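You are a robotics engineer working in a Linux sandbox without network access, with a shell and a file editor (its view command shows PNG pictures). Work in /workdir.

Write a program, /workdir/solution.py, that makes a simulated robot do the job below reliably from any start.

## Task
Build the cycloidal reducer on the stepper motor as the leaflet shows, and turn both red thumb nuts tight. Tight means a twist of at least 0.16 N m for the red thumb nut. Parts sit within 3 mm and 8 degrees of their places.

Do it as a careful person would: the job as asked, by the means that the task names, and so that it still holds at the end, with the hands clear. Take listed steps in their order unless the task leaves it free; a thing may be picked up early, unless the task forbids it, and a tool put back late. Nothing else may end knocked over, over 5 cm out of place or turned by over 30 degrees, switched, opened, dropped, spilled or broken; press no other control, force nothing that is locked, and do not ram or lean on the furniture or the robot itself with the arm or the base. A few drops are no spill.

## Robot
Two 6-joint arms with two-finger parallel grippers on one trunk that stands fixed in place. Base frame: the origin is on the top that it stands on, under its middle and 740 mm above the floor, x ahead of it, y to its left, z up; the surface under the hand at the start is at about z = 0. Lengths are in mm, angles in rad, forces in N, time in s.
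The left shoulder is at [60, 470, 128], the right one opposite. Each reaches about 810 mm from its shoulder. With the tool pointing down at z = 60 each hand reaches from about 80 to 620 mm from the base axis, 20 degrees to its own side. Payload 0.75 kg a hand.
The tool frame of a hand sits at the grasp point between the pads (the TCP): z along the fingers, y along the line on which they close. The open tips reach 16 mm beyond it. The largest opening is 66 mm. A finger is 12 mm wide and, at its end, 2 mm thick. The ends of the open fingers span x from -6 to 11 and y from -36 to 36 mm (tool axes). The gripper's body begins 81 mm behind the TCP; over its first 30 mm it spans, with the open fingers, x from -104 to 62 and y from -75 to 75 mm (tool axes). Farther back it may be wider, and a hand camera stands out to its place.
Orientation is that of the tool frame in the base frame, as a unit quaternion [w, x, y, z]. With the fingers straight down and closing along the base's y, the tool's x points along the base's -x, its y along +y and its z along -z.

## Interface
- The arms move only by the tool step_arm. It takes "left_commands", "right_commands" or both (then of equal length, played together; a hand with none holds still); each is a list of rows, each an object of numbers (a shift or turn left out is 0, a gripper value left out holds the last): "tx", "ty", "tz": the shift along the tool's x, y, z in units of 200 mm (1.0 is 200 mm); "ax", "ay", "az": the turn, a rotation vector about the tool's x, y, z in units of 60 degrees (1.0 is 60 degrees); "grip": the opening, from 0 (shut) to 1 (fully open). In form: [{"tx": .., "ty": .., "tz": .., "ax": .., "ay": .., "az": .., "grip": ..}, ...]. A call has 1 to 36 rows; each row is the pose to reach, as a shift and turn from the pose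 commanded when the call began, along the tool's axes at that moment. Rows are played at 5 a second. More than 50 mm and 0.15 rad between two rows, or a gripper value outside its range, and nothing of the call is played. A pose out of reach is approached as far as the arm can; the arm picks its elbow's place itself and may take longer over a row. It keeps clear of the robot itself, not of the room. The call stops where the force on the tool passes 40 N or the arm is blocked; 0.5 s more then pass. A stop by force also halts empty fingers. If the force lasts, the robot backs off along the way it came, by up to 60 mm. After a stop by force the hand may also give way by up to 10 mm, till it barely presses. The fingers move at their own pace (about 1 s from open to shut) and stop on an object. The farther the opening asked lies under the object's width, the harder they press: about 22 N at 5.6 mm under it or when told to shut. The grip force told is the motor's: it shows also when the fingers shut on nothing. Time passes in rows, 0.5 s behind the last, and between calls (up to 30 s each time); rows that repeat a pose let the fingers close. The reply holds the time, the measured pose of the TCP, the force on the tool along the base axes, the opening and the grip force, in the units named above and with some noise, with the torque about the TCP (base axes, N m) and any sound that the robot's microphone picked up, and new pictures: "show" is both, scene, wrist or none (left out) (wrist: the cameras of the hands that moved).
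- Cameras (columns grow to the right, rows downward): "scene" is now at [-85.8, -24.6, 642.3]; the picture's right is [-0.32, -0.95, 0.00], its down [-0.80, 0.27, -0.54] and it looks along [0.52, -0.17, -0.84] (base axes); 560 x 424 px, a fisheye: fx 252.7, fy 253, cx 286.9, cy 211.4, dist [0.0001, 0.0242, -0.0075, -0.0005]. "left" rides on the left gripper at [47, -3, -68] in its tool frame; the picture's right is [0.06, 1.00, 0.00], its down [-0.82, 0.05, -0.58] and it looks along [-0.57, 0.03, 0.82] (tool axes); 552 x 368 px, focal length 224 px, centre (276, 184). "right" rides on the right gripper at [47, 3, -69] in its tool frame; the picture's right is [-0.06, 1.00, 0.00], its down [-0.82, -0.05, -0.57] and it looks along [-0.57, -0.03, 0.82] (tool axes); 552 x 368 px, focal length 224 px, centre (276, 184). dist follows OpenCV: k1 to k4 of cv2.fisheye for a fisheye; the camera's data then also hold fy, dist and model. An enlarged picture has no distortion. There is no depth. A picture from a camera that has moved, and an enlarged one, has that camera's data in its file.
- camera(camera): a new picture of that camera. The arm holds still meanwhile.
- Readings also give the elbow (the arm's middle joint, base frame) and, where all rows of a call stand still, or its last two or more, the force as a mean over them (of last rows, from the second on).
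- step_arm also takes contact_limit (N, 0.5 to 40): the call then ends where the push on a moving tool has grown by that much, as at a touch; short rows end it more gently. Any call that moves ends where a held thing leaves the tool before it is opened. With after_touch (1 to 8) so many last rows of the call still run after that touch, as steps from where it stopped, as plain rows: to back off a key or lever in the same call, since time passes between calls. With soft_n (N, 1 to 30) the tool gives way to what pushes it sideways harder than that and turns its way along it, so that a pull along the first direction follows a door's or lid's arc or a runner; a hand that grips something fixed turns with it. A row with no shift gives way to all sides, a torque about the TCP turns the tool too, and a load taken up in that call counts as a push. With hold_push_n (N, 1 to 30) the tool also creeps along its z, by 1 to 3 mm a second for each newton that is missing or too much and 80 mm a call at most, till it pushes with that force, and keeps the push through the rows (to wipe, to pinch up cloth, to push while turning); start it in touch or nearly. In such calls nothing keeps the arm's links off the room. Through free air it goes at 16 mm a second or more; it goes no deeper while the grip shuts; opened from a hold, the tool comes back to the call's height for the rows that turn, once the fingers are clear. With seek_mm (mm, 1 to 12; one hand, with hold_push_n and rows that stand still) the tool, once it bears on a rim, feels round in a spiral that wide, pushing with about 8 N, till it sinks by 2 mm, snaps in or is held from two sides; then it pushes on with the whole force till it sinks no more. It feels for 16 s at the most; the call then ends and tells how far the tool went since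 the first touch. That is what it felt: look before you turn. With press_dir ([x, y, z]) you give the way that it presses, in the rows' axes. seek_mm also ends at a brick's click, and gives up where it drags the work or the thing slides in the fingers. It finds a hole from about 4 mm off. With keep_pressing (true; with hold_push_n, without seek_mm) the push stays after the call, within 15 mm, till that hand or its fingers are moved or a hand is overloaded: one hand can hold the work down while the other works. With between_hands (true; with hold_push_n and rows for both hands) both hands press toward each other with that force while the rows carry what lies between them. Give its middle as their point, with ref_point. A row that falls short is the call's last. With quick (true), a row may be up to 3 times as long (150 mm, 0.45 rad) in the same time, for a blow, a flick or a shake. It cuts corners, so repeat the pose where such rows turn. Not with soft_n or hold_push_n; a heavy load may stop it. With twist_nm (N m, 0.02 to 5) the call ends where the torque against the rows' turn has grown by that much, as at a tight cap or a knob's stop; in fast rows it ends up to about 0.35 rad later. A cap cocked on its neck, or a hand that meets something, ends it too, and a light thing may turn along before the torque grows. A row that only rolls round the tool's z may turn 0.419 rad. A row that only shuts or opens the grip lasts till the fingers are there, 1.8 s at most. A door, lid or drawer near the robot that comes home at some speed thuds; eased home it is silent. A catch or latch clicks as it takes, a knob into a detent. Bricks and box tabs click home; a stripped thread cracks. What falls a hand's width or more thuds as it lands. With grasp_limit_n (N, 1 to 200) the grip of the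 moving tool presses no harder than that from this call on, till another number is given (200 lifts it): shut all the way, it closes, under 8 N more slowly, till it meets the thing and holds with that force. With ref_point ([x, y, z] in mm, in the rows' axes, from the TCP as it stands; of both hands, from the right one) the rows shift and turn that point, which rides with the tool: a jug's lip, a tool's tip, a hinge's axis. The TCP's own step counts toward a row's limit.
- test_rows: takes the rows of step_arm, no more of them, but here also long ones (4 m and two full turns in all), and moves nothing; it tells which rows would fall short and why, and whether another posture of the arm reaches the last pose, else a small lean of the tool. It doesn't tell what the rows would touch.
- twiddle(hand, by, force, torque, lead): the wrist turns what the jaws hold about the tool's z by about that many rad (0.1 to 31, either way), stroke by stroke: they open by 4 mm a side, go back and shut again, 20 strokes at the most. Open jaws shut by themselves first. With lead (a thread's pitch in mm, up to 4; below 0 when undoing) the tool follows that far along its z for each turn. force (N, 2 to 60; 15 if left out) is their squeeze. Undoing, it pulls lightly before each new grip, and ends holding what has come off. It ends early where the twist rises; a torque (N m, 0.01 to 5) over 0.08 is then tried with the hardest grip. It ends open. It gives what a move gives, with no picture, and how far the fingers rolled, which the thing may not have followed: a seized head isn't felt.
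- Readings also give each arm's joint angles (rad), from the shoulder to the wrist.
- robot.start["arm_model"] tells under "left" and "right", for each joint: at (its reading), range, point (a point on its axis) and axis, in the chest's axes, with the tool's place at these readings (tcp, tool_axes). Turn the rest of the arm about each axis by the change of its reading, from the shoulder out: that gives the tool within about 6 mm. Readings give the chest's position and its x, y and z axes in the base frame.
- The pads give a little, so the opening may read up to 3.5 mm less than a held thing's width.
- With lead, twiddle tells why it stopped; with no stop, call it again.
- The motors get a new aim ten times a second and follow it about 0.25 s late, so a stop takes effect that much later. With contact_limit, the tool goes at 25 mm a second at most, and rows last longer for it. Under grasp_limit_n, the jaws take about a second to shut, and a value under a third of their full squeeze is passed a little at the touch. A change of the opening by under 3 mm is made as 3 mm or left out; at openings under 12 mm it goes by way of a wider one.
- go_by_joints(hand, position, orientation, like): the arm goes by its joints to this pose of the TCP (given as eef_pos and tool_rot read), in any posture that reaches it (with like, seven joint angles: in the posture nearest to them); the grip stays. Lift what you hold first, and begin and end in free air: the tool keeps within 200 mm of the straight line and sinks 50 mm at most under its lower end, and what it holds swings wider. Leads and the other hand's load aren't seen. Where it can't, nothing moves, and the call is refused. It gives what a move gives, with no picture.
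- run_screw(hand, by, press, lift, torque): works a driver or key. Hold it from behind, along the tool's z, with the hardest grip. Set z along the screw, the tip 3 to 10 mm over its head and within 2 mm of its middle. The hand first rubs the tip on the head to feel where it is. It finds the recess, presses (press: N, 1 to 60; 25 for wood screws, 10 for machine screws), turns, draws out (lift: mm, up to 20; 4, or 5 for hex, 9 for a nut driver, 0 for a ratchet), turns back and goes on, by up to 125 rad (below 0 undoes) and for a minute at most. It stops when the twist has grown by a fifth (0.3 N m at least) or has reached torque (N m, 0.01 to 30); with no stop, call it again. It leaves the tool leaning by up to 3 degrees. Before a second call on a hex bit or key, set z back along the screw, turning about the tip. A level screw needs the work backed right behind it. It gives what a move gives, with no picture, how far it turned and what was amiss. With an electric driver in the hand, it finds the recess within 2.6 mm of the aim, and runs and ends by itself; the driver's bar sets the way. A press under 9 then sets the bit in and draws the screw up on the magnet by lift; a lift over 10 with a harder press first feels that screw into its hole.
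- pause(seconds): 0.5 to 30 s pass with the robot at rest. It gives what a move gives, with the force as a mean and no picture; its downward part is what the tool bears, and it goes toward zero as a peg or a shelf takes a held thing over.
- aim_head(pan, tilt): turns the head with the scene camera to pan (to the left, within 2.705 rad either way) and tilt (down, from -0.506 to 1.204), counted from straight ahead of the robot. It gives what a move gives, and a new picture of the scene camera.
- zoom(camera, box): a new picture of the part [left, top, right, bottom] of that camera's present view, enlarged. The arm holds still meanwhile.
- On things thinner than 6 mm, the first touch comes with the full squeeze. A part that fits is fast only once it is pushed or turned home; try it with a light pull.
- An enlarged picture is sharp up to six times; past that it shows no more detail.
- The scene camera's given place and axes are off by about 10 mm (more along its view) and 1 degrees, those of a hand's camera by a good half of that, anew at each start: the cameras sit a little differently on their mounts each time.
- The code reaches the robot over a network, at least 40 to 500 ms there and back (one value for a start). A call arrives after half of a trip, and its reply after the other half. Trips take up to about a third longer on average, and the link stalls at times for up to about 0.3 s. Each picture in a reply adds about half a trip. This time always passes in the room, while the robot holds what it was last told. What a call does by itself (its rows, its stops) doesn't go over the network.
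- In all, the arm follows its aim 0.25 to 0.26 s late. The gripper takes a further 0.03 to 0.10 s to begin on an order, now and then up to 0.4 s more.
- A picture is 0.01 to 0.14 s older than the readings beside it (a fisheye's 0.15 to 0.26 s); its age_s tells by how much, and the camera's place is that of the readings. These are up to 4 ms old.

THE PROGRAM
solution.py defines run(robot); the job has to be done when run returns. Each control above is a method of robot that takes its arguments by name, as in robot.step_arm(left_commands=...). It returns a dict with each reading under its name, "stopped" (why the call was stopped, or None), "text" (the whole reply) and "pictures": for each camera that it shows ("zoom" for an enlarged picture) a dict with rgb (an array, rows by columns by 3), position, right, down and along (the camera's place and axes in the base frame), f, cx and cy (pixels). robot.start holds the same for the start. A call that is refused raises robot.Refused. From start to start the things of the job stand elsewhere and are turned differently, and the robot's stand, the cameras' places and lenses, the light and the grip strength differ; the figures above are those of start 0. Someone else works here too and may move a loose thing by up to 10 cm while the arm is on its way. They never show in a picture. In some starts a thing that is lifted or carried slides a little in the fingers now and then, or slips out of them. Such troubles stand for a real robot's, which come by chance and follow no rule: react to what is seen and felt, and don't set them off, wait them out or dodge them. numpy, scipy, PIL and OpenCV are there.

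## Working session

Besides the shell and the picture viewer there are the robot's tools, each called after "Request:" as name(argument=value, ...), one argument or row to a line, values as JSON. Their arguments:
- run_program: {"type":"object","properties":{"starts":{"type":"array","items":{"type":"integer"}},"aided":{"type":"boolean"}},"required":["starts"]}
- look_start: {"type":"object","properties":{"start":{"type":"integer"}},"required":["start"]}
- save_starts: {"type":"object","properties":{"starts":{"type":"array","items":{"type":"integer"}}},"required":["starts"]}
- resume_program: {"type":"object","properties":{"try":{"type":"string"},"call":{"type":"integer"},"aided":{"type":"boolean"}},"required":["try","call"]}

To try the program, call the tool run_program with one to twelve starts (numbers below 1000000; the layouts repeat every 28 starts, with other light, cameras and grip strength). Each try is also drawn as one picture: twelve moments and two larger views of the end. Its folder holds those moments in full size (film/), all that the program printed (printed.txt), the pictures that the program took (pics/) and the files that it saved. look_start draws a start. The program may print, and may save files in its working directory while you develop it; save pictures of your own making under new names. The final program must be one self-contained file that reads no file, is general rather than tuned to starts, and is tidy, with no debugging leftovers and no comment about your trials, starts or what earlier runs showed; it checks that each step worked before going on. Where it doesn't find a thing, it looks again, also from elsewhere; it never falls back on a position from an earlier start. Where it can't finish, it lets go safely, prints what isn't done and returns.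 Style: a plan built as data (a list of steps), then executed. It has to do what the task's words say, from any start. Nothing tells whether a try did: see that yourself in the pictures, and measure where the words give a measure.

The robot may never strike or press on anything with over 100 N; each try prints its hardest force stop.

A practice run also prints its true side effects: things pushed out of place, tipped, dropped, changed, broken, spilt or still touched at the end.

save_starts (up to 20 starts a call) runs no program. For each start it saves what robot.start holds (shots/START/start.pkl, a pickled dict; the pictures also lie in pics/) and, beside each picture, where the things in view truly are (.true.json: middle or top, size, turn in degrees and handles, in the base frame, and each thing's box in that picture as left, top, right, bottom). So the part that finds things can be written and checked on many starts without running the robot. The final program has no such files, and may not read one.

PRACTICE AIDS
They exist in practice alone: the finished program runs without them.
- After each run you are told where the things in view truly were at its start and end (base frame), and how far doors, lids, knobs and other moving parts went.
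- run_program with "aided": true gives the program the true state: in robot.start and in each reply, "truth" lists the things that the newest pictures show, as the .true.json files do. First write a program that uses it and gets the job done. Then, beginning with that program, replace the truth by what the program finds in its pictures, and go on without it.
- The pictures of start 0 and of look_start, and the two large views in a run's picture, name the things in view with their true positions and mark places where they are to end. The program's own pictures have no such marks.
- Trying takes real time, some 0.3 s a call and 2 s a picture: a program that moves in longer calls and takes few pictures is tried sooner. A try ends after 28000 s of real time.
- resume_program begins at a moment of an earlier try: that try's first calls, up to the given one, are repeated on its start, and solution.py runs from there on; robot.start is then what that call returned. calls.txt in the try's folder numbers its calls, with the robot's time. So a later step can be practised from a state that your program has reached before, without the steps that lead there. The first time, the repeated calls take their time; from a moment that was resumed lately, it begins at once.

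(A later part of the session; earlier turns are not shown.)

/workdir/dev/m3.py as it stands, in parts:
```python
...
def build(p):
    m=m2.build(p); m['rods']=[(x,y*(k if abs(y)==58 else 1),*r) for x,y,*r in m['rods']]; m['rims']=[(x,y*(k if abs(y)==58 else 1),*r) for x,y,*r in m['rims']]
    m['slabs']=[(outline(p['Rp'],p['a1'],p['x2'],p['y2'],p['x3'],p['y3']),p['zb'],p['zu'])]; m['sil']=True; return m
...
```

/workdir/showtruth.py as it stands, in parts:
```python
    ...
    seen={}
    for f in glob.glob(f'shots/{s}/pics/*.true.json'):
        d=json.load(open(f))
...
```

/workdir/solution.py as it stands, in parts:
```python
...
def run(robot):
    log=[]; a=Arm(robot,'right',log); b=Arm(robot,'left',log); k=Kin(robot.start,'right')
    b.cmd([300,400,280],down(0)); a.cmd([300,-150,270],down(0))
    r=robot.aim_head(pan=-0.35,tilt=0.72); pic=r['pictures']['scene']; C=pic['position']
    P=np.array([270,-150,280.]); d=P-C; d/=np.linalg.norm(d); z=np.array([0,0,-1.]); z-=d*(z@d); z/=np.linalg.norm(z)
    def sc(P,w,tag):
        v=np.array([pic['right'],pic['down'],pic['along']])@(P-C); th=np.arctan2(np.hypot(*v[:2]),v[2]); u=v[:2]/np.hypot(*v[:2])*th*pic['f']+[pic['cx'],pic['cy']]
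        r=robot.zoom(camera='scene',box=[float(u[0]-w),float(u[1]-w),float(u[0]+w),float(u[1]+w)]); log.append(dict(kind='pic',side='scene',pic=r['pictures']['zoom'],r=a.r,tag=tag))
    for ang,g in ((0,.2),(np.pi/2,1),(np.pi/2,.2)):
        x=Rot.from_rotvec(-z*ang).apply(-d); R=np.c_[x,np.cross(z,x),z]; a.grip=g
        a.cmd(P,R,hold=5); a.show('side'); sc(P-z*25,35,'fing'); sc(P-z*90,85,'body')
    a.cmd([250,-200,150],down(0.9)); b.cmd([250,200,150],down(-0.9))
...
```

View /workdir/pics/m.png

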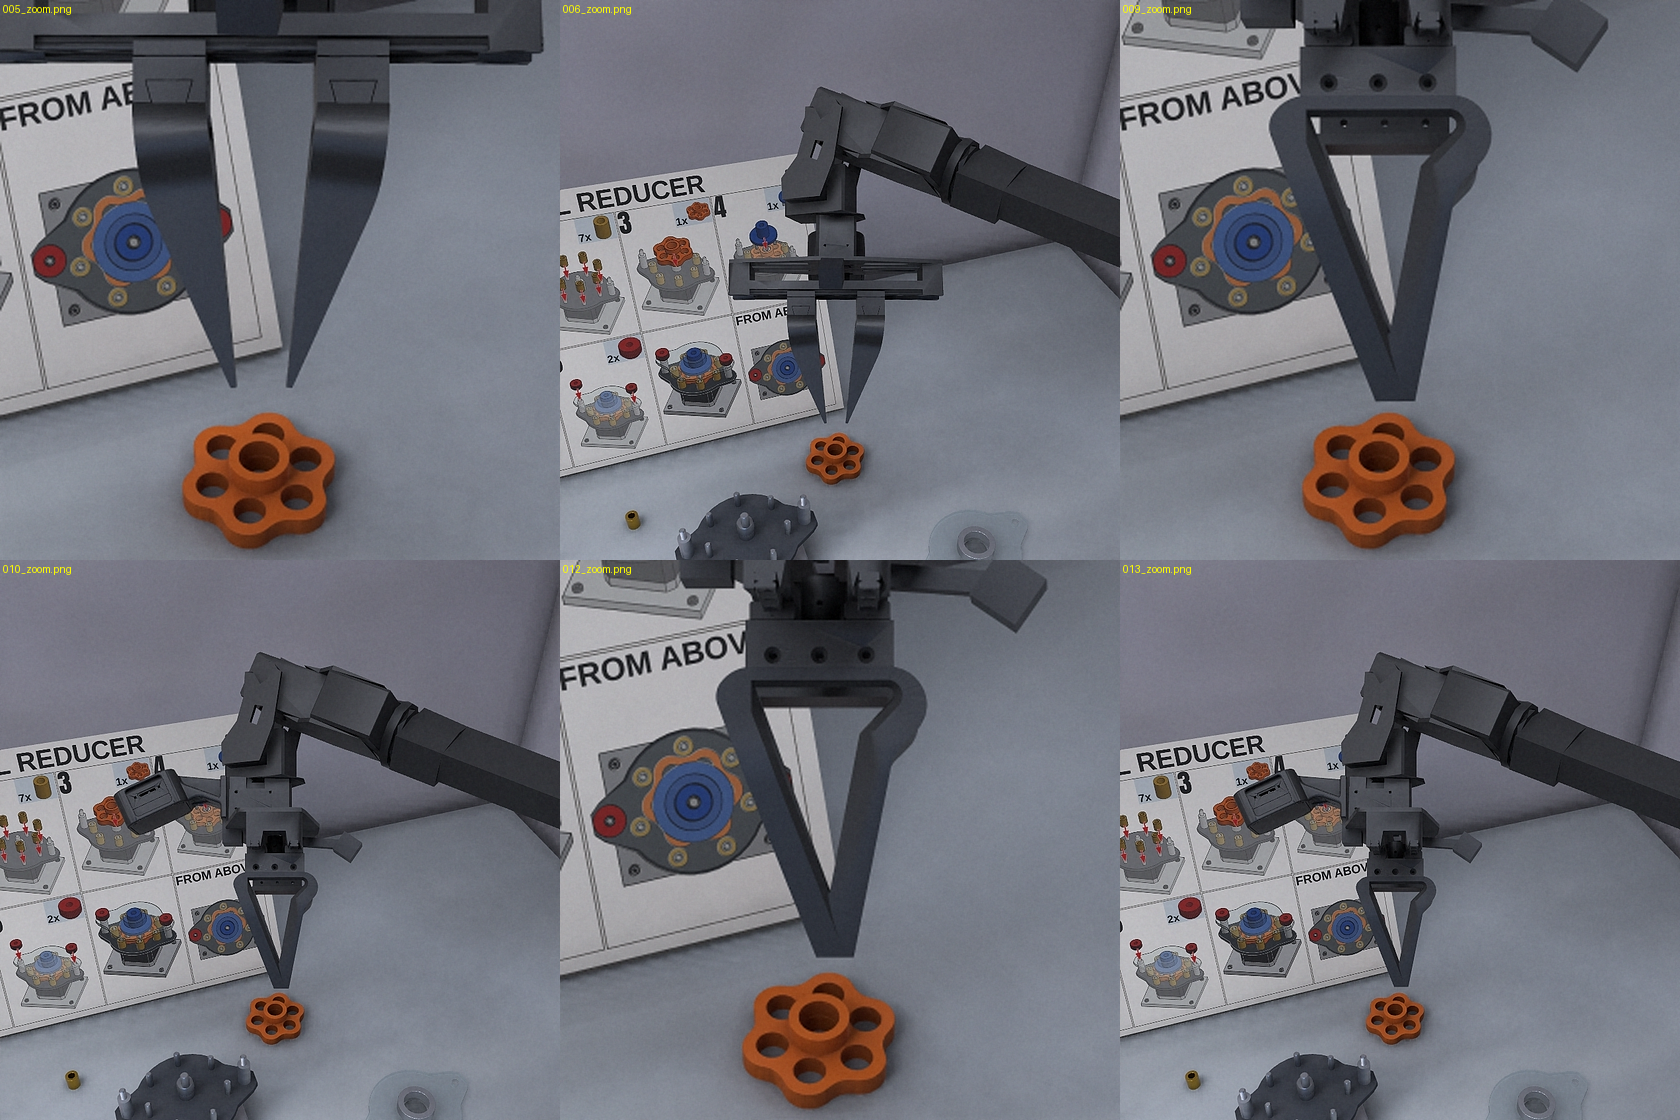

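```bash
cd /workdir
mkdir -p src; cat > src/a_geom.py <<'E'
"""Builds the cycloidal reducer on the stepper motor and turns both thumb nuts tight.

The head camera finds the parts.  Everything fine is measured by fitting the parts' edges in the
picture of the working hand, because the arms' own readings are off by millimetres and degrees.
Poses are 4x4 matrices; lengths are in mm, angles in rad.
"""
import cv2
import numpy as np
from scipy.spatial import ConvexHull
from scipy.spatial.transform import Rotation

TURN = 2 * np.pi
UP = np.array([0.0, 0.0, 1.0])


class Trouble(Exception):
    """An attempt did not work; another one may."""


# ---------------------------------------------------------------- poses

def rot(vector):
    return cv2.Rodrigues(np.asarray(vector, float))[0]


def rotvec(matrix):
    return Rotation.from_matrix(matrix[:3, :3]).as_rotvec()


def pose(place=(0, 0, 0), turn=(0, 0, 0)):
    """A pose from a place and a rotation matrix or vector."""
    out = np.eye(4)
    out[:3, :3] = turn if np.ndim(turn) == 2 else rot(turn)
    out[:3, 3] = place
    return out


def spin(angle):
    return pose(turn=(0, 0, angle))


def inv(T):
    return pose(-T[:3, :3].T @ T[:3, 3], T[:3, :3].T)


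def carry(T, points):
    return np.asarray(points, float) @ T[:3, :3].T + T[:3, 3]


def unit(v):
    return v / (np.linalg.norm(v, axis=-1, keepdims=True) + 1e-12)


def wrap(angle, period=TURN):
    return (angle + period / 2) % period - period / 2


def heading(T):
    return np.arctan2(T[1, 0], T[0, 0])


def swing(a, b):
    """The shortest rotation that takes direction a to direction b."""
    axis = np.cross(a, b)
    return rot(unit(axis) * np.arctan2(np.linalg.norm(axis), np.dot(a, b)))


def slant(T):
    return np.arccos(np.clip(T[2, 2], -1, 1))


def ring(radius, count):
    angles = np.arange(count) * TURN / count
    return radius * np.c_[np.cos(angles), np.sin(angles)]


def grid(*axes):
    return np.stack(np.meshgrid(*axes, indexing="ij"), -1).reshape(-1, len(axes)).astype(float)


def span(half, step):
    count = int(round(half / step))
    return np.arange(-count, count + 1) * step


def downward(place, yaw):
    """The tool pose with the fingers straight down and the hand camera looking towards yaw."""
    return pose(place, rot((0, 0, yaw)) @ np.diag([-1.0, 1.0, -1.0]))

E
cat > src/b_shapes.py <<'E'

# ---------------------------------------------------------------- shapes

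class Shape:
    """A part made of upright pieces.

    rods: (x, y, foot z, top z, foot radius, top radius); rims: (x, y, z, radius) circles that show;
    slabs: (outline, foot z, top z); lines: (from, to) marks.  pitch is the spacing of edge points.
    """

    def __init__(self, rods=(), rims=(), slabs=(), lines=(), pitch=1.5, clear=False, outline_only=False):
        self.rods, self.slabs, self.pitch = list(rods), list(slabs), pitch
        self.clear, self.outline_only = clear, outline_only
        self.fixed = []
        for x, y, z, radius in rims:
            arc = ring(radius, max(10, int(TURN * radius / pitch)))
            self.fixed.append((np.c_[arc + (x, y), np.full(len(arc), z)],
                               np.c_[-arc[:, 1], arc[:, 0], np.zeros(len(arc))]))
        for a, b in np.asarray(lines, float):
            points = np.linspace(a, b, int(np.linalg.norm(b - a) / pitch) + 3)[1:-1]
            self.fixed.append((points, np.tile(b - a, (len(points), 1))))
        self.stencils = []
        for outline, _, _ in self.slabs:
            stencil = np.zeros((800, 800), np.uint8)
            cv2.fillPoly(stencil, [np.round(outline * 5 + 400).astype(np.int32)], 1)
            self.stencils.append((cv2.distanceTransform(1 - stencil, cv2.DIST_L2, 3)
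                                  - cv2.distanceTransform(stencil, cv2.DIST_L2, 3)) / 5)

    def edges(self, eye):
        """Points and directions of the edges that an eye at this place sees."""
        pieces = list(self.fixed)
        for x, y, z0, z1, r0, r1 in self.rods:
            towards = eye[:2] - (x, y)
            taper = (r1 - r0) / (z1 - z0)
            cosine = (r0 + taper * (eye[2] - z0)) / (np.hypot(*towards) + 1e-9)
            count = int((z1 - z0) / self.pitch)
            if abs(cosine) < 0.9 and count > 1:
                part = (np.arange(count) + 0.5) / count
                for side in (1, -1):
                    angle = np.arctan2(towards[1], towards[0]) + side * np.arccos(cosine)
                    out = np.array([np.cos(angle), np.sin(angle)])
                    pieces.append((np.c_[(x, y) + (r0 + (r1 - r0) * part)[:, None] * out, z0 + (z1 - z0) * part],
                                   np.tile([*(taper * out), 1], (count, 1))))
        for outline, z0, z1 in self.slabs:
            along = np.roll(outline, -1, 0) - outline
            middle = outline + along / 2
            near = ((eye[:2] - middle) * np.c_[along[:, 1], -along[:, 0]]).sum(1) > 0
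            for z, keep in ((z0, near), (z1, ~near | (not self.outline_only))):
                pieces.append((np.c_[middle[keep], np.full(keep.sum(), z)], np.c_[along[keep], np.zeros(keep.sum())]))
        points, directions = (np.vstack(column) for column in zip(*pieces))
        seen = ~self.hides(points, eye, -0.08)
        return points[seen], unit(directions[seen])

    def hides(self, points, eye, margin):
        """Which of the points this shape, grown by margin, hides from the eye."""
        ray = eye - points
        hidden = np.zeros(len(points), bool)
        for x, y, z0, z1, r0, r1 in self.rods:
            enter = np.maximum((z0 - margin - points[:, 2]) / ray[:, 2], 0)
            leave = (z1 + margin - points[:, 2]) / ray[:, 2]
            off = points[:, :2] - (x, y)
            t = np.clip(-(off * ray[:, :2]).sum(1) / ((ray[:, :2] ** 2).sum(1) + 1e-9), enter, np.maximum(enter, leave))
            radius = np.interp(points[:, 2] + t * ray[:, 2], (z0, z1), (r0, r1))
            hidden |= (leave > enter) & (np.linalg.norm(off + t[:, None] * ray[:, :2], axis=1) < radius + margin)
        for (_, z0, z1), stencil in zip(self.slabs, self.stencils):
            for z in () if self.clear else (z0 + 0.1, (z0 + z1) / 2, z1 - 0.1):
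                t = (z - points[:, 2]) / ray[:, 2]
                cell = np.clip(np.round((points[:, :2] + t[:, None] * ray[:, :2]) * 5 + 400), 0, 799).astype(int)
                hidden |= (t > 0) & (stencil[cell[:, 1], cell[:, 0]] < (margin if margin > 0 else -0.3))
        return hidden


class Hull:
    """A convex body."""

    def __init__(self, corners):
        self.planes = ConvexHull(corners).equations

    def hides(self, points, eye, margin):
        depth = points @ self.planes[:, :3].T + self.planes[:, 3] - margin
        rate = (eye - points) @ self.planes[:, :3].T + 1e-9
        t = -depth / rate
        return np.where(rate < 0, t, 0).max(1).clip(0) < np.where(rate > 0, t, 1).min(1).clip(None, 1)


def eared_outline(radius):
    """The outline of the motor's plate and of the cover: a circle with two ears on the y axis."""
    angles = np.linspace(0, 1.04, 25)
    quarter = [radius * np.c_[np.cos(angles), np.sin(angles)]]
    for corner, count in (((12.77, 61.04), 11), ((6.9, 66.81), 4), ((0, 66.81), 3)):
        quarter.append(np.linspace(quarter[-1][-1], corner, count + 1)[1:])
    quarter = np.vstack(quarter)
    half = np.vstack([quarter[:-1], quarter[:0:-1] * (-1, 1)])
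    return np.vstack([half, -half])


def lobed_outline():
    """The disc's cycloid, with a lobe on the x axis."""
    t = np.arange(144) * TURN / 144
    path = PIN_CIRCLE * np.exp(1j * t) + CAM_OFFSET * np.exp(7j * t)
    normal = PIN_CIRCLE * np.exp(1j * t) + 7 * CAM_OFFSET * np.exp(7j * t)
    edge = path - 7.0 * normal / abs(normal)
    return np.c_[edge.real, edge.imag]


# The motor's frame has its origin on the shaft, in the plate's top face, and its x axis through pin 0.
PLATE_HEIGHT = 62.0
PIN_CIRCLE, CAM_OFFSET = 38.0, 3.0
PINS = ring(PIN_CIRCLE, 7)
POSTS = np.array([[0.0, 56.0], [0.0, -56.0]])
HOLES = ring(21.0, 6)
PIN_TOP, CAM_TOP, SHAFT_TOP, POST_TOP, STUD_TOP = 17.9, 19.0, 33.9, 25.9, 37.9

MOTOR = Shape(
    rods=[rod for x, y in PINS for rod in ((x, y, 0, 16.2, 3, 3), (x, y, 16.2, PIN_TOP, 3, 2.06))]
    + [rod for x, y in POSTS for rod in ((x, y, 0, POST_TOP, 6, 6), (x, y, POST_TOP, 36, 2.92, 2.92),
                                         (x, y, 36, STUD_TOP, 2.92, 1.94))]
    + [(CAM_OFFSET, 0, 0, 17.55, 8, 8), (CAM_OFFSET, 0, 17.55, CAM_TOP, 8, 7.27),
       (0, 0, CAM_TOP, 32, 4, 4), (0, 0, 32, SHAFT_TOP, 4, 3.05)],
    rims=[rim for x, y in PINS for rim in ((x, y, 0, 3), (x, y, PIN_TOP, 2.06))]
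    + [rim for x, y in POSTS for rim in ((x, y, 0, 6), (x, y, POST_TOP, 6), (x, y, STUD_TOP, 1.94))]
    + [(CAM_OFFSET, 0, 0, 8), (CAM_OFFSET, 0, CAM_TOP, 7.27), (0, 0, SHAFT_TOP, 3.05)],
    slabs=[(eared_outline(48.74), -5.58, -0.65)], outline_only=True)
ROLLER = Shape(rods=[(0, 0, 0, 16, 6.5, 6.5)], rims=[(0, 0, 0, 6.5), (0, 0, 16, 6.5), (0, 0, 16, 3.66)], pitch=0.5)
NUT = Shape(rods=[(0, 0, 0, 4, 8.3, 8.3), (0, 0, 4, 13, 10.75, 10.75)],
            rims=[(0, 0, 0, 8.3), (0, 0, 4, 10.75), (0, 0, 13, 10.75), (0, 0, 13, 3.3)], pitch=0.6)
DISC = Shape(rods=[(0, 0, 9.8, 20, 13, 13)], slabs=[(lobed_outline(), 0, 9.8)],
             rims=[(0, 0, 20, 13), (0, 0, 20, 8.64)] + [(x, y, 9.8, 6.93) for x, y in HOLES])
FLANGE = Shape(rods=[(0, 0, 17, 22, 27, 27), (0, 0, 22, 47, 12, 12)],
               rims=[(0, 0, 17, 27), (0, 0, 22, 27), (0, 0, 22, 12), (0, 0, 47, 12), (0, 0, 47, 4.73)], pitch=1.0)
COVER = Shape(rods=[(0, 0, 4, 16, 18, 18)], slabs=[(eared_outline(47), 0, 4)], clear=True,
              rims=[(0, 0, 4, 18), (0, 0, 16, 18), (0, 0, 16, 12.6)] + [(x, y, 4, 3.7) for x, y in POSTS])

E
cat > src/c_vision.py <<'E'

# ---------------------------------------------------------------- pictures

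class View:
    """One picture with its camera."""

    def __init__(self, picture):
        self.picture = picture
        self.rgb = np.asarray(picture["rgb"])
        axes = np.c_[picture["right"], picture["down"], picture["along"]]
        self.pose = pose(picture["position"], Rotation.from_matrix(axes).as_matrix())
        self.f = picture["f"]
        self.centre = np.array([picture["cx"], picture["cy"]]) - 0.5
        self.size = np.array(self.rgb.shape[1::-1])
        self.tone = np.sqrt(self.rgb.astype(np.float32) + 6) * 16
        self.fields = {}

    def project(self, points):
        """Pixels of points in the camera's frame."""
        flat = points[..., :2] / np.maximum(points[..., 2:], 1e-3)
        if self.picture.get("model") == "fisheye":
            radius = np.linalg.norm(flat, axis=-1, keepdims=True) + 1e-9
            angle = np.arctan(radius)
            flat = flat / radius * angle * np.polyval([*self.picture["dist"][::-1], 1], angle ** 2)
        return flat * self.f + self.centre

    def rays(self, pixels):
        flat = (np.asarray(pixels, float) - self.centre) / self.f
        return np.concatenate([flat, np.ones_like(flat[..., :1])], -1)

    def shows(self, pixels, border=3):
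        return ((pixels > border) & (pixels < self.size - 1 - border)).all(-1)

    def field(self, blur):
        """How clearly an edge runs through each pixel, with its doubled angle, as two channels."""
        if blur not in self.fields:
            smooth = cv2.GaussianBlur(self.tone, (0, 0), 1.0)
            gx, gy = cv2.Sobel(smooth, -1, 1, 0) / 8, cv2.Sobel(smooth, -1, 0, 1) / 8
            xx, yy, xy = (gx * gx).sum(2), (gy * gy).sum(2), (gx * gy).sum(2)
            field = np.dstack([xx - yy, 2 * xy]) / (xx + yy + 6 * np.median(xx + yy) + 0.5)[..., None]
            self.fields[blur] = cv2.GaussianBlur(field, (0, 0), blur)
        return self.fields[blur]

    def outline(self, shape, T, blockers=()):
        """The shape's edge points in sight at pose T, with their pixels and their normals in the picture."""
        points, directions = shape.edges(inv(T)[:3, 3])
        seen = np.ones(len(points), bool)
        for body, B, margin in blockers:
            seen &= ~body.hides(carry(inv(B) @ T, points), inv(B)[:3, 3], margin)
        points, directions = points[seen], directions[seen]
        pixels = self.project(carry(T, points))
        along = unit(self.project(carry(T, points + 0.01 * directions)) - pixels)
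        return points, pixels, np.c_[along[:, 1], -along[:, 0]]

    def scan(self, shape, T, shifts, blockers=(), blur=1.5, most=260):
        """How well the picture's edges match the shape at T after each of these shifts."""
        points, _, normals = self.outline(shape, T, blockers)
        every = max(1, len(points) // most)
        points, normals = carry(T, points[::every]), normals[::every]
        doubled = np.c_[normals[:, 0] ** 2 - normals[:, 1] ** 2, 2 * normals[:, 0] * normals[:, 1]].astype(np.float32)
        scores = np.zeros(len(shifts))
        for first in range(0, len(shifts) if len(points) else 0, 4000):
            pixels = self.project(points + shifts[first:first + 4000, None]).astype(np.float32)
            found = cv2.remap(self.field(blur), pixels, None, cv2.INTER_LINEAR)
            scores[first:first + 4000] = (found * doubled).sum(2).mean(1)
        return scores

    def nearest_edges(self, pixels, normals, reach):
        """For each pixel, how far along its normal an edge lies, and how clear that edge is (0 to 1)."""
        steps = np.arange(-reach - 1, reach + 1.01, 0.5)
        line = pixels[:, None] + steps[:, None] * normals[:, None]
        across = np.c_[-normals[:, 1], normals[:, 0]][:, None]
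        profile = np.mean([cv2.remap(self.tone, (line + k * across).astype(np.float32), None, cv2.INTER_LINEAR,
                                     borderMode=cv2.BORDER_REPLICATE) for k in (-1.5, -0.5, 0.5, 1.5)], 0)
        slope, steps = np.linalg.norm(profile[:, 4:] - profile[:, :-4], axis=2), steps[2:-2]
        peak = np.zeros(slope.shape, bool)
        peak[:, 1:-1] = (slope[:, 1:-1] >= slope[:, 2:]) & (slope[:, 1:-1] > slope[:, :-2])
        merit = peak * slope ** 0.7 * np.exp(-0.5 * (steps / (0.6 * reach)) ** 2)
        best, row = np.clip(merit.argmax(1), 1, len(steps) - 2), np.arange(len(pixels))
        before, at, after = slope[row, best - 1], slope[row, best], slope[row, best + 1]
        offset = steps[best] + 0.25 * np.clip((before - after) / np.minimum(before - 2 * at + after, -1e-6), -2, 2)
        return offset, np.clip((at - 4) / 14, 0, 1) * peak[row, best]

    def fit(self, shape, T, blockers=(), spread=(5, 5, 5, 0.1, 0.1, 0.1), reaches=(7, 5, 3.5, 2.5, 2, 2), prior=None):
        """Moves the shape from pose T onto the picture's edges.

        spread tells how far the pose may be from the prior one, along and about the shape's own axes.
        """
        prior = T if prior is None else prior
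        stiffness = np.diag(1 / np.square(spread))
        for reach in reaches:
            points, pixels, normals = self.outline(shape, T, blockers)
            inside = self.shows(pixels)
            if inside.sum() < 12:
                return Fit(T, 0.0, 0, np.diag(np.square(spread)))
            points, pixels, normals = points[inside], pixels[inside], normals[inside]
            offset, clarity = self.nearest_edges(pixels, normals, reach)
            goal = pixels + offset[:, None] * normals
            for _ in range(3):
                seen = carry(T, points)
                miss = ((self.project(seen) - goal) * normals).sum(1)
                pull = np.c_[normals, -(normals * seen[:, :2]).sum(1) / seen[:, 2]] * (self.f / seen[:, 2:]) @ T[:3, :3]
                jacobian = np.c_[pull, np.cross(points, pull)]
                weight = clarity / (1 + (miss / (reach / 4)) ** 2) ** 2 / (reach / 3) ** 2
                away = inv(prior) @ T
                information = jacobian.T @ (jacobian * weight[:, None]) + stiffness
                step = -np.linalg.solve(information, jacobian.T @ (weight * miss)
                                        + stiffness @ np.r_[away[:3, 3], rotvec(away)])
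                T = T @ pose(step[:3], step[3:])
        hits = (np.minimum(clarity * 3, 1) * (abs(miss) < 0.9)).sum()
        return Fit(T, hits / len(points), hits, np.linalg.inv(information))

    def search(self, shape, T, blockers=(), far=(8, 8, 8), turns=(0,), spread=(5, 5, 5, 0.1, 0.1, 0.1), tries=3):
        """The best fit within far of pose T (along the shape's own axes), also turned about its axis."""
        step = max(2.5 * T[2, 3] / self.f, max(far) / 16)
        blur = round(max(1.5, 0.6 * step * self.f / T[2, 3]), 0)
        sight = unit(T[:3, 3])
        axes = swing(UP, sight)
        reach = np.linalg.norm(axes.T @ T[:3, :3] * far, axis=1)
        shifts = grid(span(reach[0], step), span(reach[1], step), span(reach[2], 2.5 * step)) @ axes.T
        shifts = shifts[(np.square(shifts @ T[:3, :3] / (np.array(far) + step)).sum(1)) <= 1]
        starts = []
        for turn in turns:
            scores = self.scan(shape, T @ spin(turn), shifts, blockers, blur)
            for _ in range(tries):
                best = scores.argmax()
                starts.append((scores[best], pose(shifts[best]) @ T @ spin(turn)))
                scores[np.linalg.norm(shifts - shifts[best], axis=1) < 3.5 * step] = -1
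        starts.sort(key=lambda start: -start[0])
        fits = [self.fit(shape, S, blockers, spread) for _, S in starts[:tries]]
        return max(fits, key=lambda fit: fit.hits * fit.share)


class Fit:
    """A pose in the camera's frame, the share and number of edge points that agree, and its covariance."""

    def __init__(self, T, share, hits, covariance):
        self.T, self.share, self.hits, self.covariance = T, share, hits, covariance

    def doubt(self, point=(0, 0, 0)):
        """How unsure the sideways place of this point of the shape is."""
        jacobian = np.c_[np.eye(3), np.cross(np.eye(3), point).T][:2]
        return np.sqrt(np.trace(jacobian @ self.covariance @ jacobian.T))

E
cat > dev/lib.py <<'E'
import glob,pickle,sys,json,time
for _f in sorted(glob.glob('/workdir/src/*.py')): exec(compile(open(_f).read(),_f,'exec'))
np.set_printoptions(precision=2,suppress=True,linewidth=200)
exec(open('/workdir/dev/draw.py').read())
def loadpic(path):
    d=json.load(open(path[:-4]+'.json')); d['rgb']=cv2.imread(path)[...,::-1].copy(); return d
E
cat > dev/draw.py <<'E'
def overlay(view,items,sc=1.5,gain=1.3):
    im=cv2.resize(np.clip(view.rgb.astype(float)*gain,0,255).astype(np.uint8),None,fx=sc,fy=sc,interpolation=cv2.INTER_CUBIC)
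    for k,(shape,T,bl) in enumerate(items):
        for p in view.outline(shape,T,bl)[1]:
            if abs(p).max()<5000: cv2.circle(im,tuple(np.round((p+.5)*sc*16-8).astype(int).tolist()),11,[(0,255,0),(255,0,255),(0,255,255),(255,255,0)][k%4],-1,cv2.LINE_AA,4)
    return im
def sheet(ims,cols,out='/workdir/pics/m.png'):
    H=max(i.shape[0] for i in ims);W=max(i.shape[1] for i in ims); o=np.zeros((H*((len(ims)+cols-1)//cols),W*cols,3),np.uint8)
    for k,i in enumerate(ims): o[k//cols*H:k//cols*H+i.shape[0],k%cols*W:k%cols*W+i.shape[1]]=i
    cv2.imwrite(out,o[...,::-1])
E
cat > dev/t1.py <<'E'
exec(open('/workdir/dev/lib.py').read())
for s in range(14):
    v=View(loadpic(f'shots/{s}/pics/000_scene.png')); C=inv(v.pose)
    T=C@pose((320,0,62)); g=grid(span(120,3),span(160,3),[0]); t=time.time()
    sc=v.scan(MOTOR,T,g@C[:3,:3].T,blur=1.0); b=sc.argmax()
    tr=json.load(open(f'shots/{s}/pics/000_scene.true.json'))['things']
    lf=[x['centre'] for f in glob.glob(f'shots/{s}/pics/*.true.json') for x in json.load(open(f))['things'] if x['name']=='leaflet' and x['centre'][1]<300]
    bn=sorted([x['centre'] for x in tr if 'brass' in x['name']])
    m=g[b,:2]+(320,0)
    print(s,m,round(sc[b],2),round(sc[np.linalg.norm(g-g[b],axis=1)>15].max(),2),lf[:1],bn[:1],'L %.0f R %.0f'%(np.hypot(*(m-(60,470))),np.hypot(*(m-(60,-470)))),round(time.time()-t,2))
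E
python3 dev/t1.py
```

```text
0 [272. -27.] 0.2 0.18 [[552.0, -62.0, 133.0]] [[205.0, 325.0, 7.0]] L 540 R 491 0.36
1 [323.  18.] 0.13 0.06 [[567.0, 36.0, 133.0]] [[255.0, 375.0, 7.0]] L 523 R 554 0.27
2 [281. -27.] 0.16 0.11 [[548.0, -13.0, 133.0]] [[205.0, 325.0, 7.0]] L 544 R 495 0.25
3 [284.  15.] 0.21 0.14 [[566.0, 38.0, 133.0]] [[205.0, 375.0, 7.0]] L 507 R 534 0.26
4 [329.  18.] 0.19 0.08 [[611.0, -36.0, 133.0]] [[255.0, 375.0, 7.0]] L 526 R 557 0.26
5 [338. -78.] 0.14 0.1 [] [[255.0, 275.0, 7.0]] L 614 R 481 0.25
6 [350.  18.] 0.17 0.1 [[577.0, -52.0, 133.0]] [[255.0, 375.0, 7.0]] L 537 R 568 0.26
7 [326. -39.] 0.23 0.11 [[609.0, -80.0, 133.0]] [[255.0, 325.0, 7.0]] L 574 R 506 0.25
8 [281.   9.] 0.18 0.1 [[557.0, -19.0, 133.0]] [[205.0, 375.0, 7.0]] L 511 R 528 0.27
9 [284.  24.] 0.18 0.12 [[566.0, 53.0, 133.0]] [[205.0, 375.0, 7.0]] L 499 R 542 0.26
10 [272.  33.] 0.18 0.1 [[568.0, 52.0, 133.0]] [[205.0, 375.0, 7.0]] L 486 R 546 0.26
11 [317. -36.] 0.22 0.09 [[601.0, -61.0, 133.0]] [[255.0, 325.0, 7.0]] L 568 R 504 0.26
12 [320.  36.] 0.17 0.09 [[562.0, 83.0, 133.0]] [[255.0, 375.0, 7.0]] L 506 R 569 0.27
13 [284.  15.] 0.17 0.12 [[545.0, -49.0, 133.0]] [[205.0, 375.0, 7.0]] L 507 R 534 0.26
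```

```bash
cd /workdir
cat > src/d_arm.py <<'E'

# ---------------------------------------------------------------- arms

JOINTS = [0, 1, 3, 4, 5, 6]
FULL_GAP = 66.0


class Arm:
    """One arm, steered joint by joint.

    A joint stays put until its command leads it by more than its friction band.  The middle and the
    half width of each band are learnt from every move and added to the commands.
    """

    def __init__(self, robot, side):
        self.robot, self.side = robot, side
        model, chest = robot.start["arm_model"][side], np.array(robot.start["chest position"])
        self.rest = np.array(model["at"])[JOINTS]
        self.limits = np.array(model["range"])[JOINTS]
        self.pivots = np.array(model["point"])[JOINTS] + chest
        self.axes = unit(np.array(model["axis"])[JOINTS])
        self.rest_pose = pose(np.array(model["tcp"]) + chest,
                              Rotation.from_matrix(np.transpose(model["tool_axes"])).as_matrix())
        self.shoulder = self.pivots[1]
        self.read(robot.start)
        self.command = self.T.copy()
        self.opening = FULL_GAP
        self.friction = np.array([[0, -11, 7, 0, -7, 0], [6, 12, 11, 3, 4, 7]]).T * 1e-3
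        self.friction_doubt = np.array([np.diag([(0.6 * band + 0.003) ** 2, (0.3 * band) ** 2])
                                        for band in self.friction[:, 1]])

    def read(self, reply):
        w, x, y, z = reply[self.side + "_tool_rot"]
        self.T = pose(reply[self.side + "_eef_pos"], Rotation.from_quat([x, y, z, w]).as_matrix())
        self.q = np.array(reply[self.side + "_joint angles"])[JOINTS]
        self.gap = reply[self.side + "_finger_gap"]
        self.force = np.array(reply[self.side + "_force"])

    def chain(self, q):
        """The tool's pose, the joints' places and the joints' axes at joint angles q."""
        T, pivots, axes = np.eye(4), [], []
        for pivot, axis, angle in zip(self.pivots, self.axes, q - self.rest):
            pivots.append(carry(T, pivot))
            axes.append(T[:3, :3] @ axis)
            turn = rot(axis * angle)
            T = T @ pose(pivot - turn @ pivot, turn)
        return T @ self.rest_pose, np.array(pivots), np.array(axes)

    def forward(self, q):
        return self.chain(q)[0]

    def inverse(self, goal, q):
        """The joint angles near q that reach the goal, or None."""
        q = np.array(q, float)
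        for _ in range(30):
            T, pivots, axes = self.chain(q)
            miss = np.r_[goal[:3, 3] - T[:3, 3], cv2.Rodrigues(goal[:3, :3] @ T[:3, :3].T)[0].ravel()]
            if abs(miss[:3]).max() < 0.01 and abs(miss[3:]).max() < 1e-4:
                return q
            step = np.linalg.lstsq(np.vstack([np.cross(axes, T[:3, 3] - pivots).T, axes.T]), miss, rcond=None)[0]
            q += step * min(1, 0.5 / abs(step[:5]).max())
        return None

    def play(self, poses, **options):
        """Commands these tool poses, one a row."""
        rows = []
        for T in poses:
            step = inv(self.command) @ T
            values = [*step[:3, 3] / 200, *rotvec(step) / (np.pi / 3), self.opening / FULL_GAP]
            rows.append(dict(zip(("tx", "ty", "tz", "ax", "ay", "az", "grip"), map(float, values))))
        reply = self.robot.step_arm(**{self.side + "_commands": rows}, **options)
        self.read(reply)
        self.command = self.T.copy() if reply["stopped"] else poses[-1]
        return reply

    def follow(self, path, moving=None, **options):
        """Drives the joints along a path of joint angles and leaves them resting in their bands."""
        path = np.vstack([self.q, path])
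        middle, band = self.friction.T.copy()
        moving = np.ptp(path, axis=0) > 0.001 if moving is None else moving
        senses = np.sign(np.diff(path, axis=0)) * moving
        poses = [self.forward(q + middle + sense * band) for q, sense in zip(path[1:], senses)]
        poses += [poses[-1]] * 2 + [self.forward(path[-1] + middle)]
        for first in range(0, len(poses), 20):
            reply = self.play(poses[first:first + 20], **options)
            if reply["stopped"]:
                return reply
        self.learn(path, senses[-1])
        return reply

    def learn(self, path, senses):
        """Updates the friction bands by where the joints came to rest."""
        travel = np.ptp(path, axis=0)[:5].max()
        for joint, sense in enumerate(senses):
            band = self.friction[joint, 1]
            doubt = self.friction_doubt[joint] + np.diag([(band * (0.04 + travel)) ** 2, (band * (0.04 + 0.2 * travel)) ** 2])
            if sense:
                short = path[-1, joint] - self.q[joint]
                if abs(self.q[joint] - path[0, joint]) < 0.001:
                    short += sense * 0.001
                row = np.array([1, sense])
                gain = doubt @ row / (row @ doubt @ row + (0.001 + 0.12 * band) ** 2)
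                self.friction[joint] += gain * np.clip(short, -0.03, 0.03)
                self.friction[joint, 1] = np.clip(self.friction[joint, 1], 0.001, 0.04)
                doubt -= np.outer(gain, row @ doubt)
            self.friction_doubt[joint] = doubt

E
cat > dev/head.py <<'E'

import pickle, time
np.set_printoptions(precision=2,suppress=True,linewidth=200)
LOG=[]
class Spy:
    def __init__(s,robot):
        s._r=robot; s.start=robot.start; s.Refused=robot.Refused; s.n=0; LOG.append(('start',{},robot.start))
    def __getattr__(s,name):
        def call(**kw):
            r=getattr(s._r,name)(**kw); s.n+=1; LOG.append((name,kw,{k:v for k,v in r.items() if k!='pictures'}))
            for p in r.get('pictures',{}).values(): p['call']=s.n
            if r.get('stopped'): print('   [%d] %s STOPPED: %s'%(s.n,name,r['stopped']))
            return r
        return call
E
cat > build.py <<'E'
import glob,sys
t=''.join(open(f).read() for f in sorted(glob.glob('src/*.py')))
for f in sys.argv[1:]: t+=open(f).read()
open('solution.py','w').write(t.rstrip('\n')+'\n')
compile(t,'solution.py','exec')
E
cat > dev/x1.py <<'E'
def go(a,T,n=None):
    q0=a.q.copy(); seed=q0.copy()
    q=a.inverse(T,seed); q[5]=wrap(q[5])
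    n=n or int(max(np.linalg.norm(T[:3,3]-a.T[:3,3])/25,abs(q-q0).max()/.07))+1
    a.follow([q0+(q-q0)*f for f in np.arange(1,n+1)/n]); return q
def run(robot):
    robot=Spy(robot); A={s:Arm(robot,s) for s in ('left','right')}; out=[]
    v=View(robot.start['pictures']['scene']); C=inv(v.pose); g=grid(span(60,3),span(80,3),[0])
    m=g[v.scan(MOTOR,C@pose((305,-30,62)),g@C[:3,:3].T,blur=1.0).argmax(),:2]+(305,-30); print(m)
    rng=np.random.default_rng(1)
    for s,sg in (('left',1),('right',-1)): go(A[s],downward((280,sg*400,280),0))
    for s,sg in (('left',1),('right',-1)):
        a=A[s]; a.opening=13; P=np.r_[m,145]+(-10,sg*25,0)
        def pic(tag,q):
            p=robot.camera(camera=s)['pictures'][s]; out.append(dict(side=s,tag=tag,q=a.q.copy(),want=q,T=a.T.copy(),pic=p,m=m,gap=a.gap,fr=a.friction.copy()))
            print(s,tag,'dq',(a.q-q)*1e3,'dp',a.T[:3,3]-a.forward(q)[:3,3],'b',a.friction[:,0]*1e3,'d',a.friction[:,1]*1e3)
        go(a,downward(P+(0,0,60),0))
        for yaw in (0,1.5,-sg*.9): pic('yaw',go(a,downward(P,-sg*yaw if yaw==1.5 else yaw)))
        for i in range(10): pic('all',go(a,downward(P+rng.normal(size=3)*2.5,-sg*.9),2))
        for i in range(8):
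            q=a.q.copy(); q[3:5]+=rng.normal(size=2)*.005; a.follow([q],moving=np.array([0,0,0,1,1,0])); pic('wrist',q)
        for d in (.02,-.02,.02,-.02):
            q=a.q.copy(); q[1]+=d; a.follow([q],moving=np.array([0,1,0,0,0,0])); pic('j2',q)
        go(a,downward(P+(0,0,60),0)); go(a,downward((280,sg*400,280),0))
    pickle.dump((out,LOG),open('log.pkl','wb'))
E
python3 build.py dev/head.py dev/x1.py
```

```text
(no output)
```

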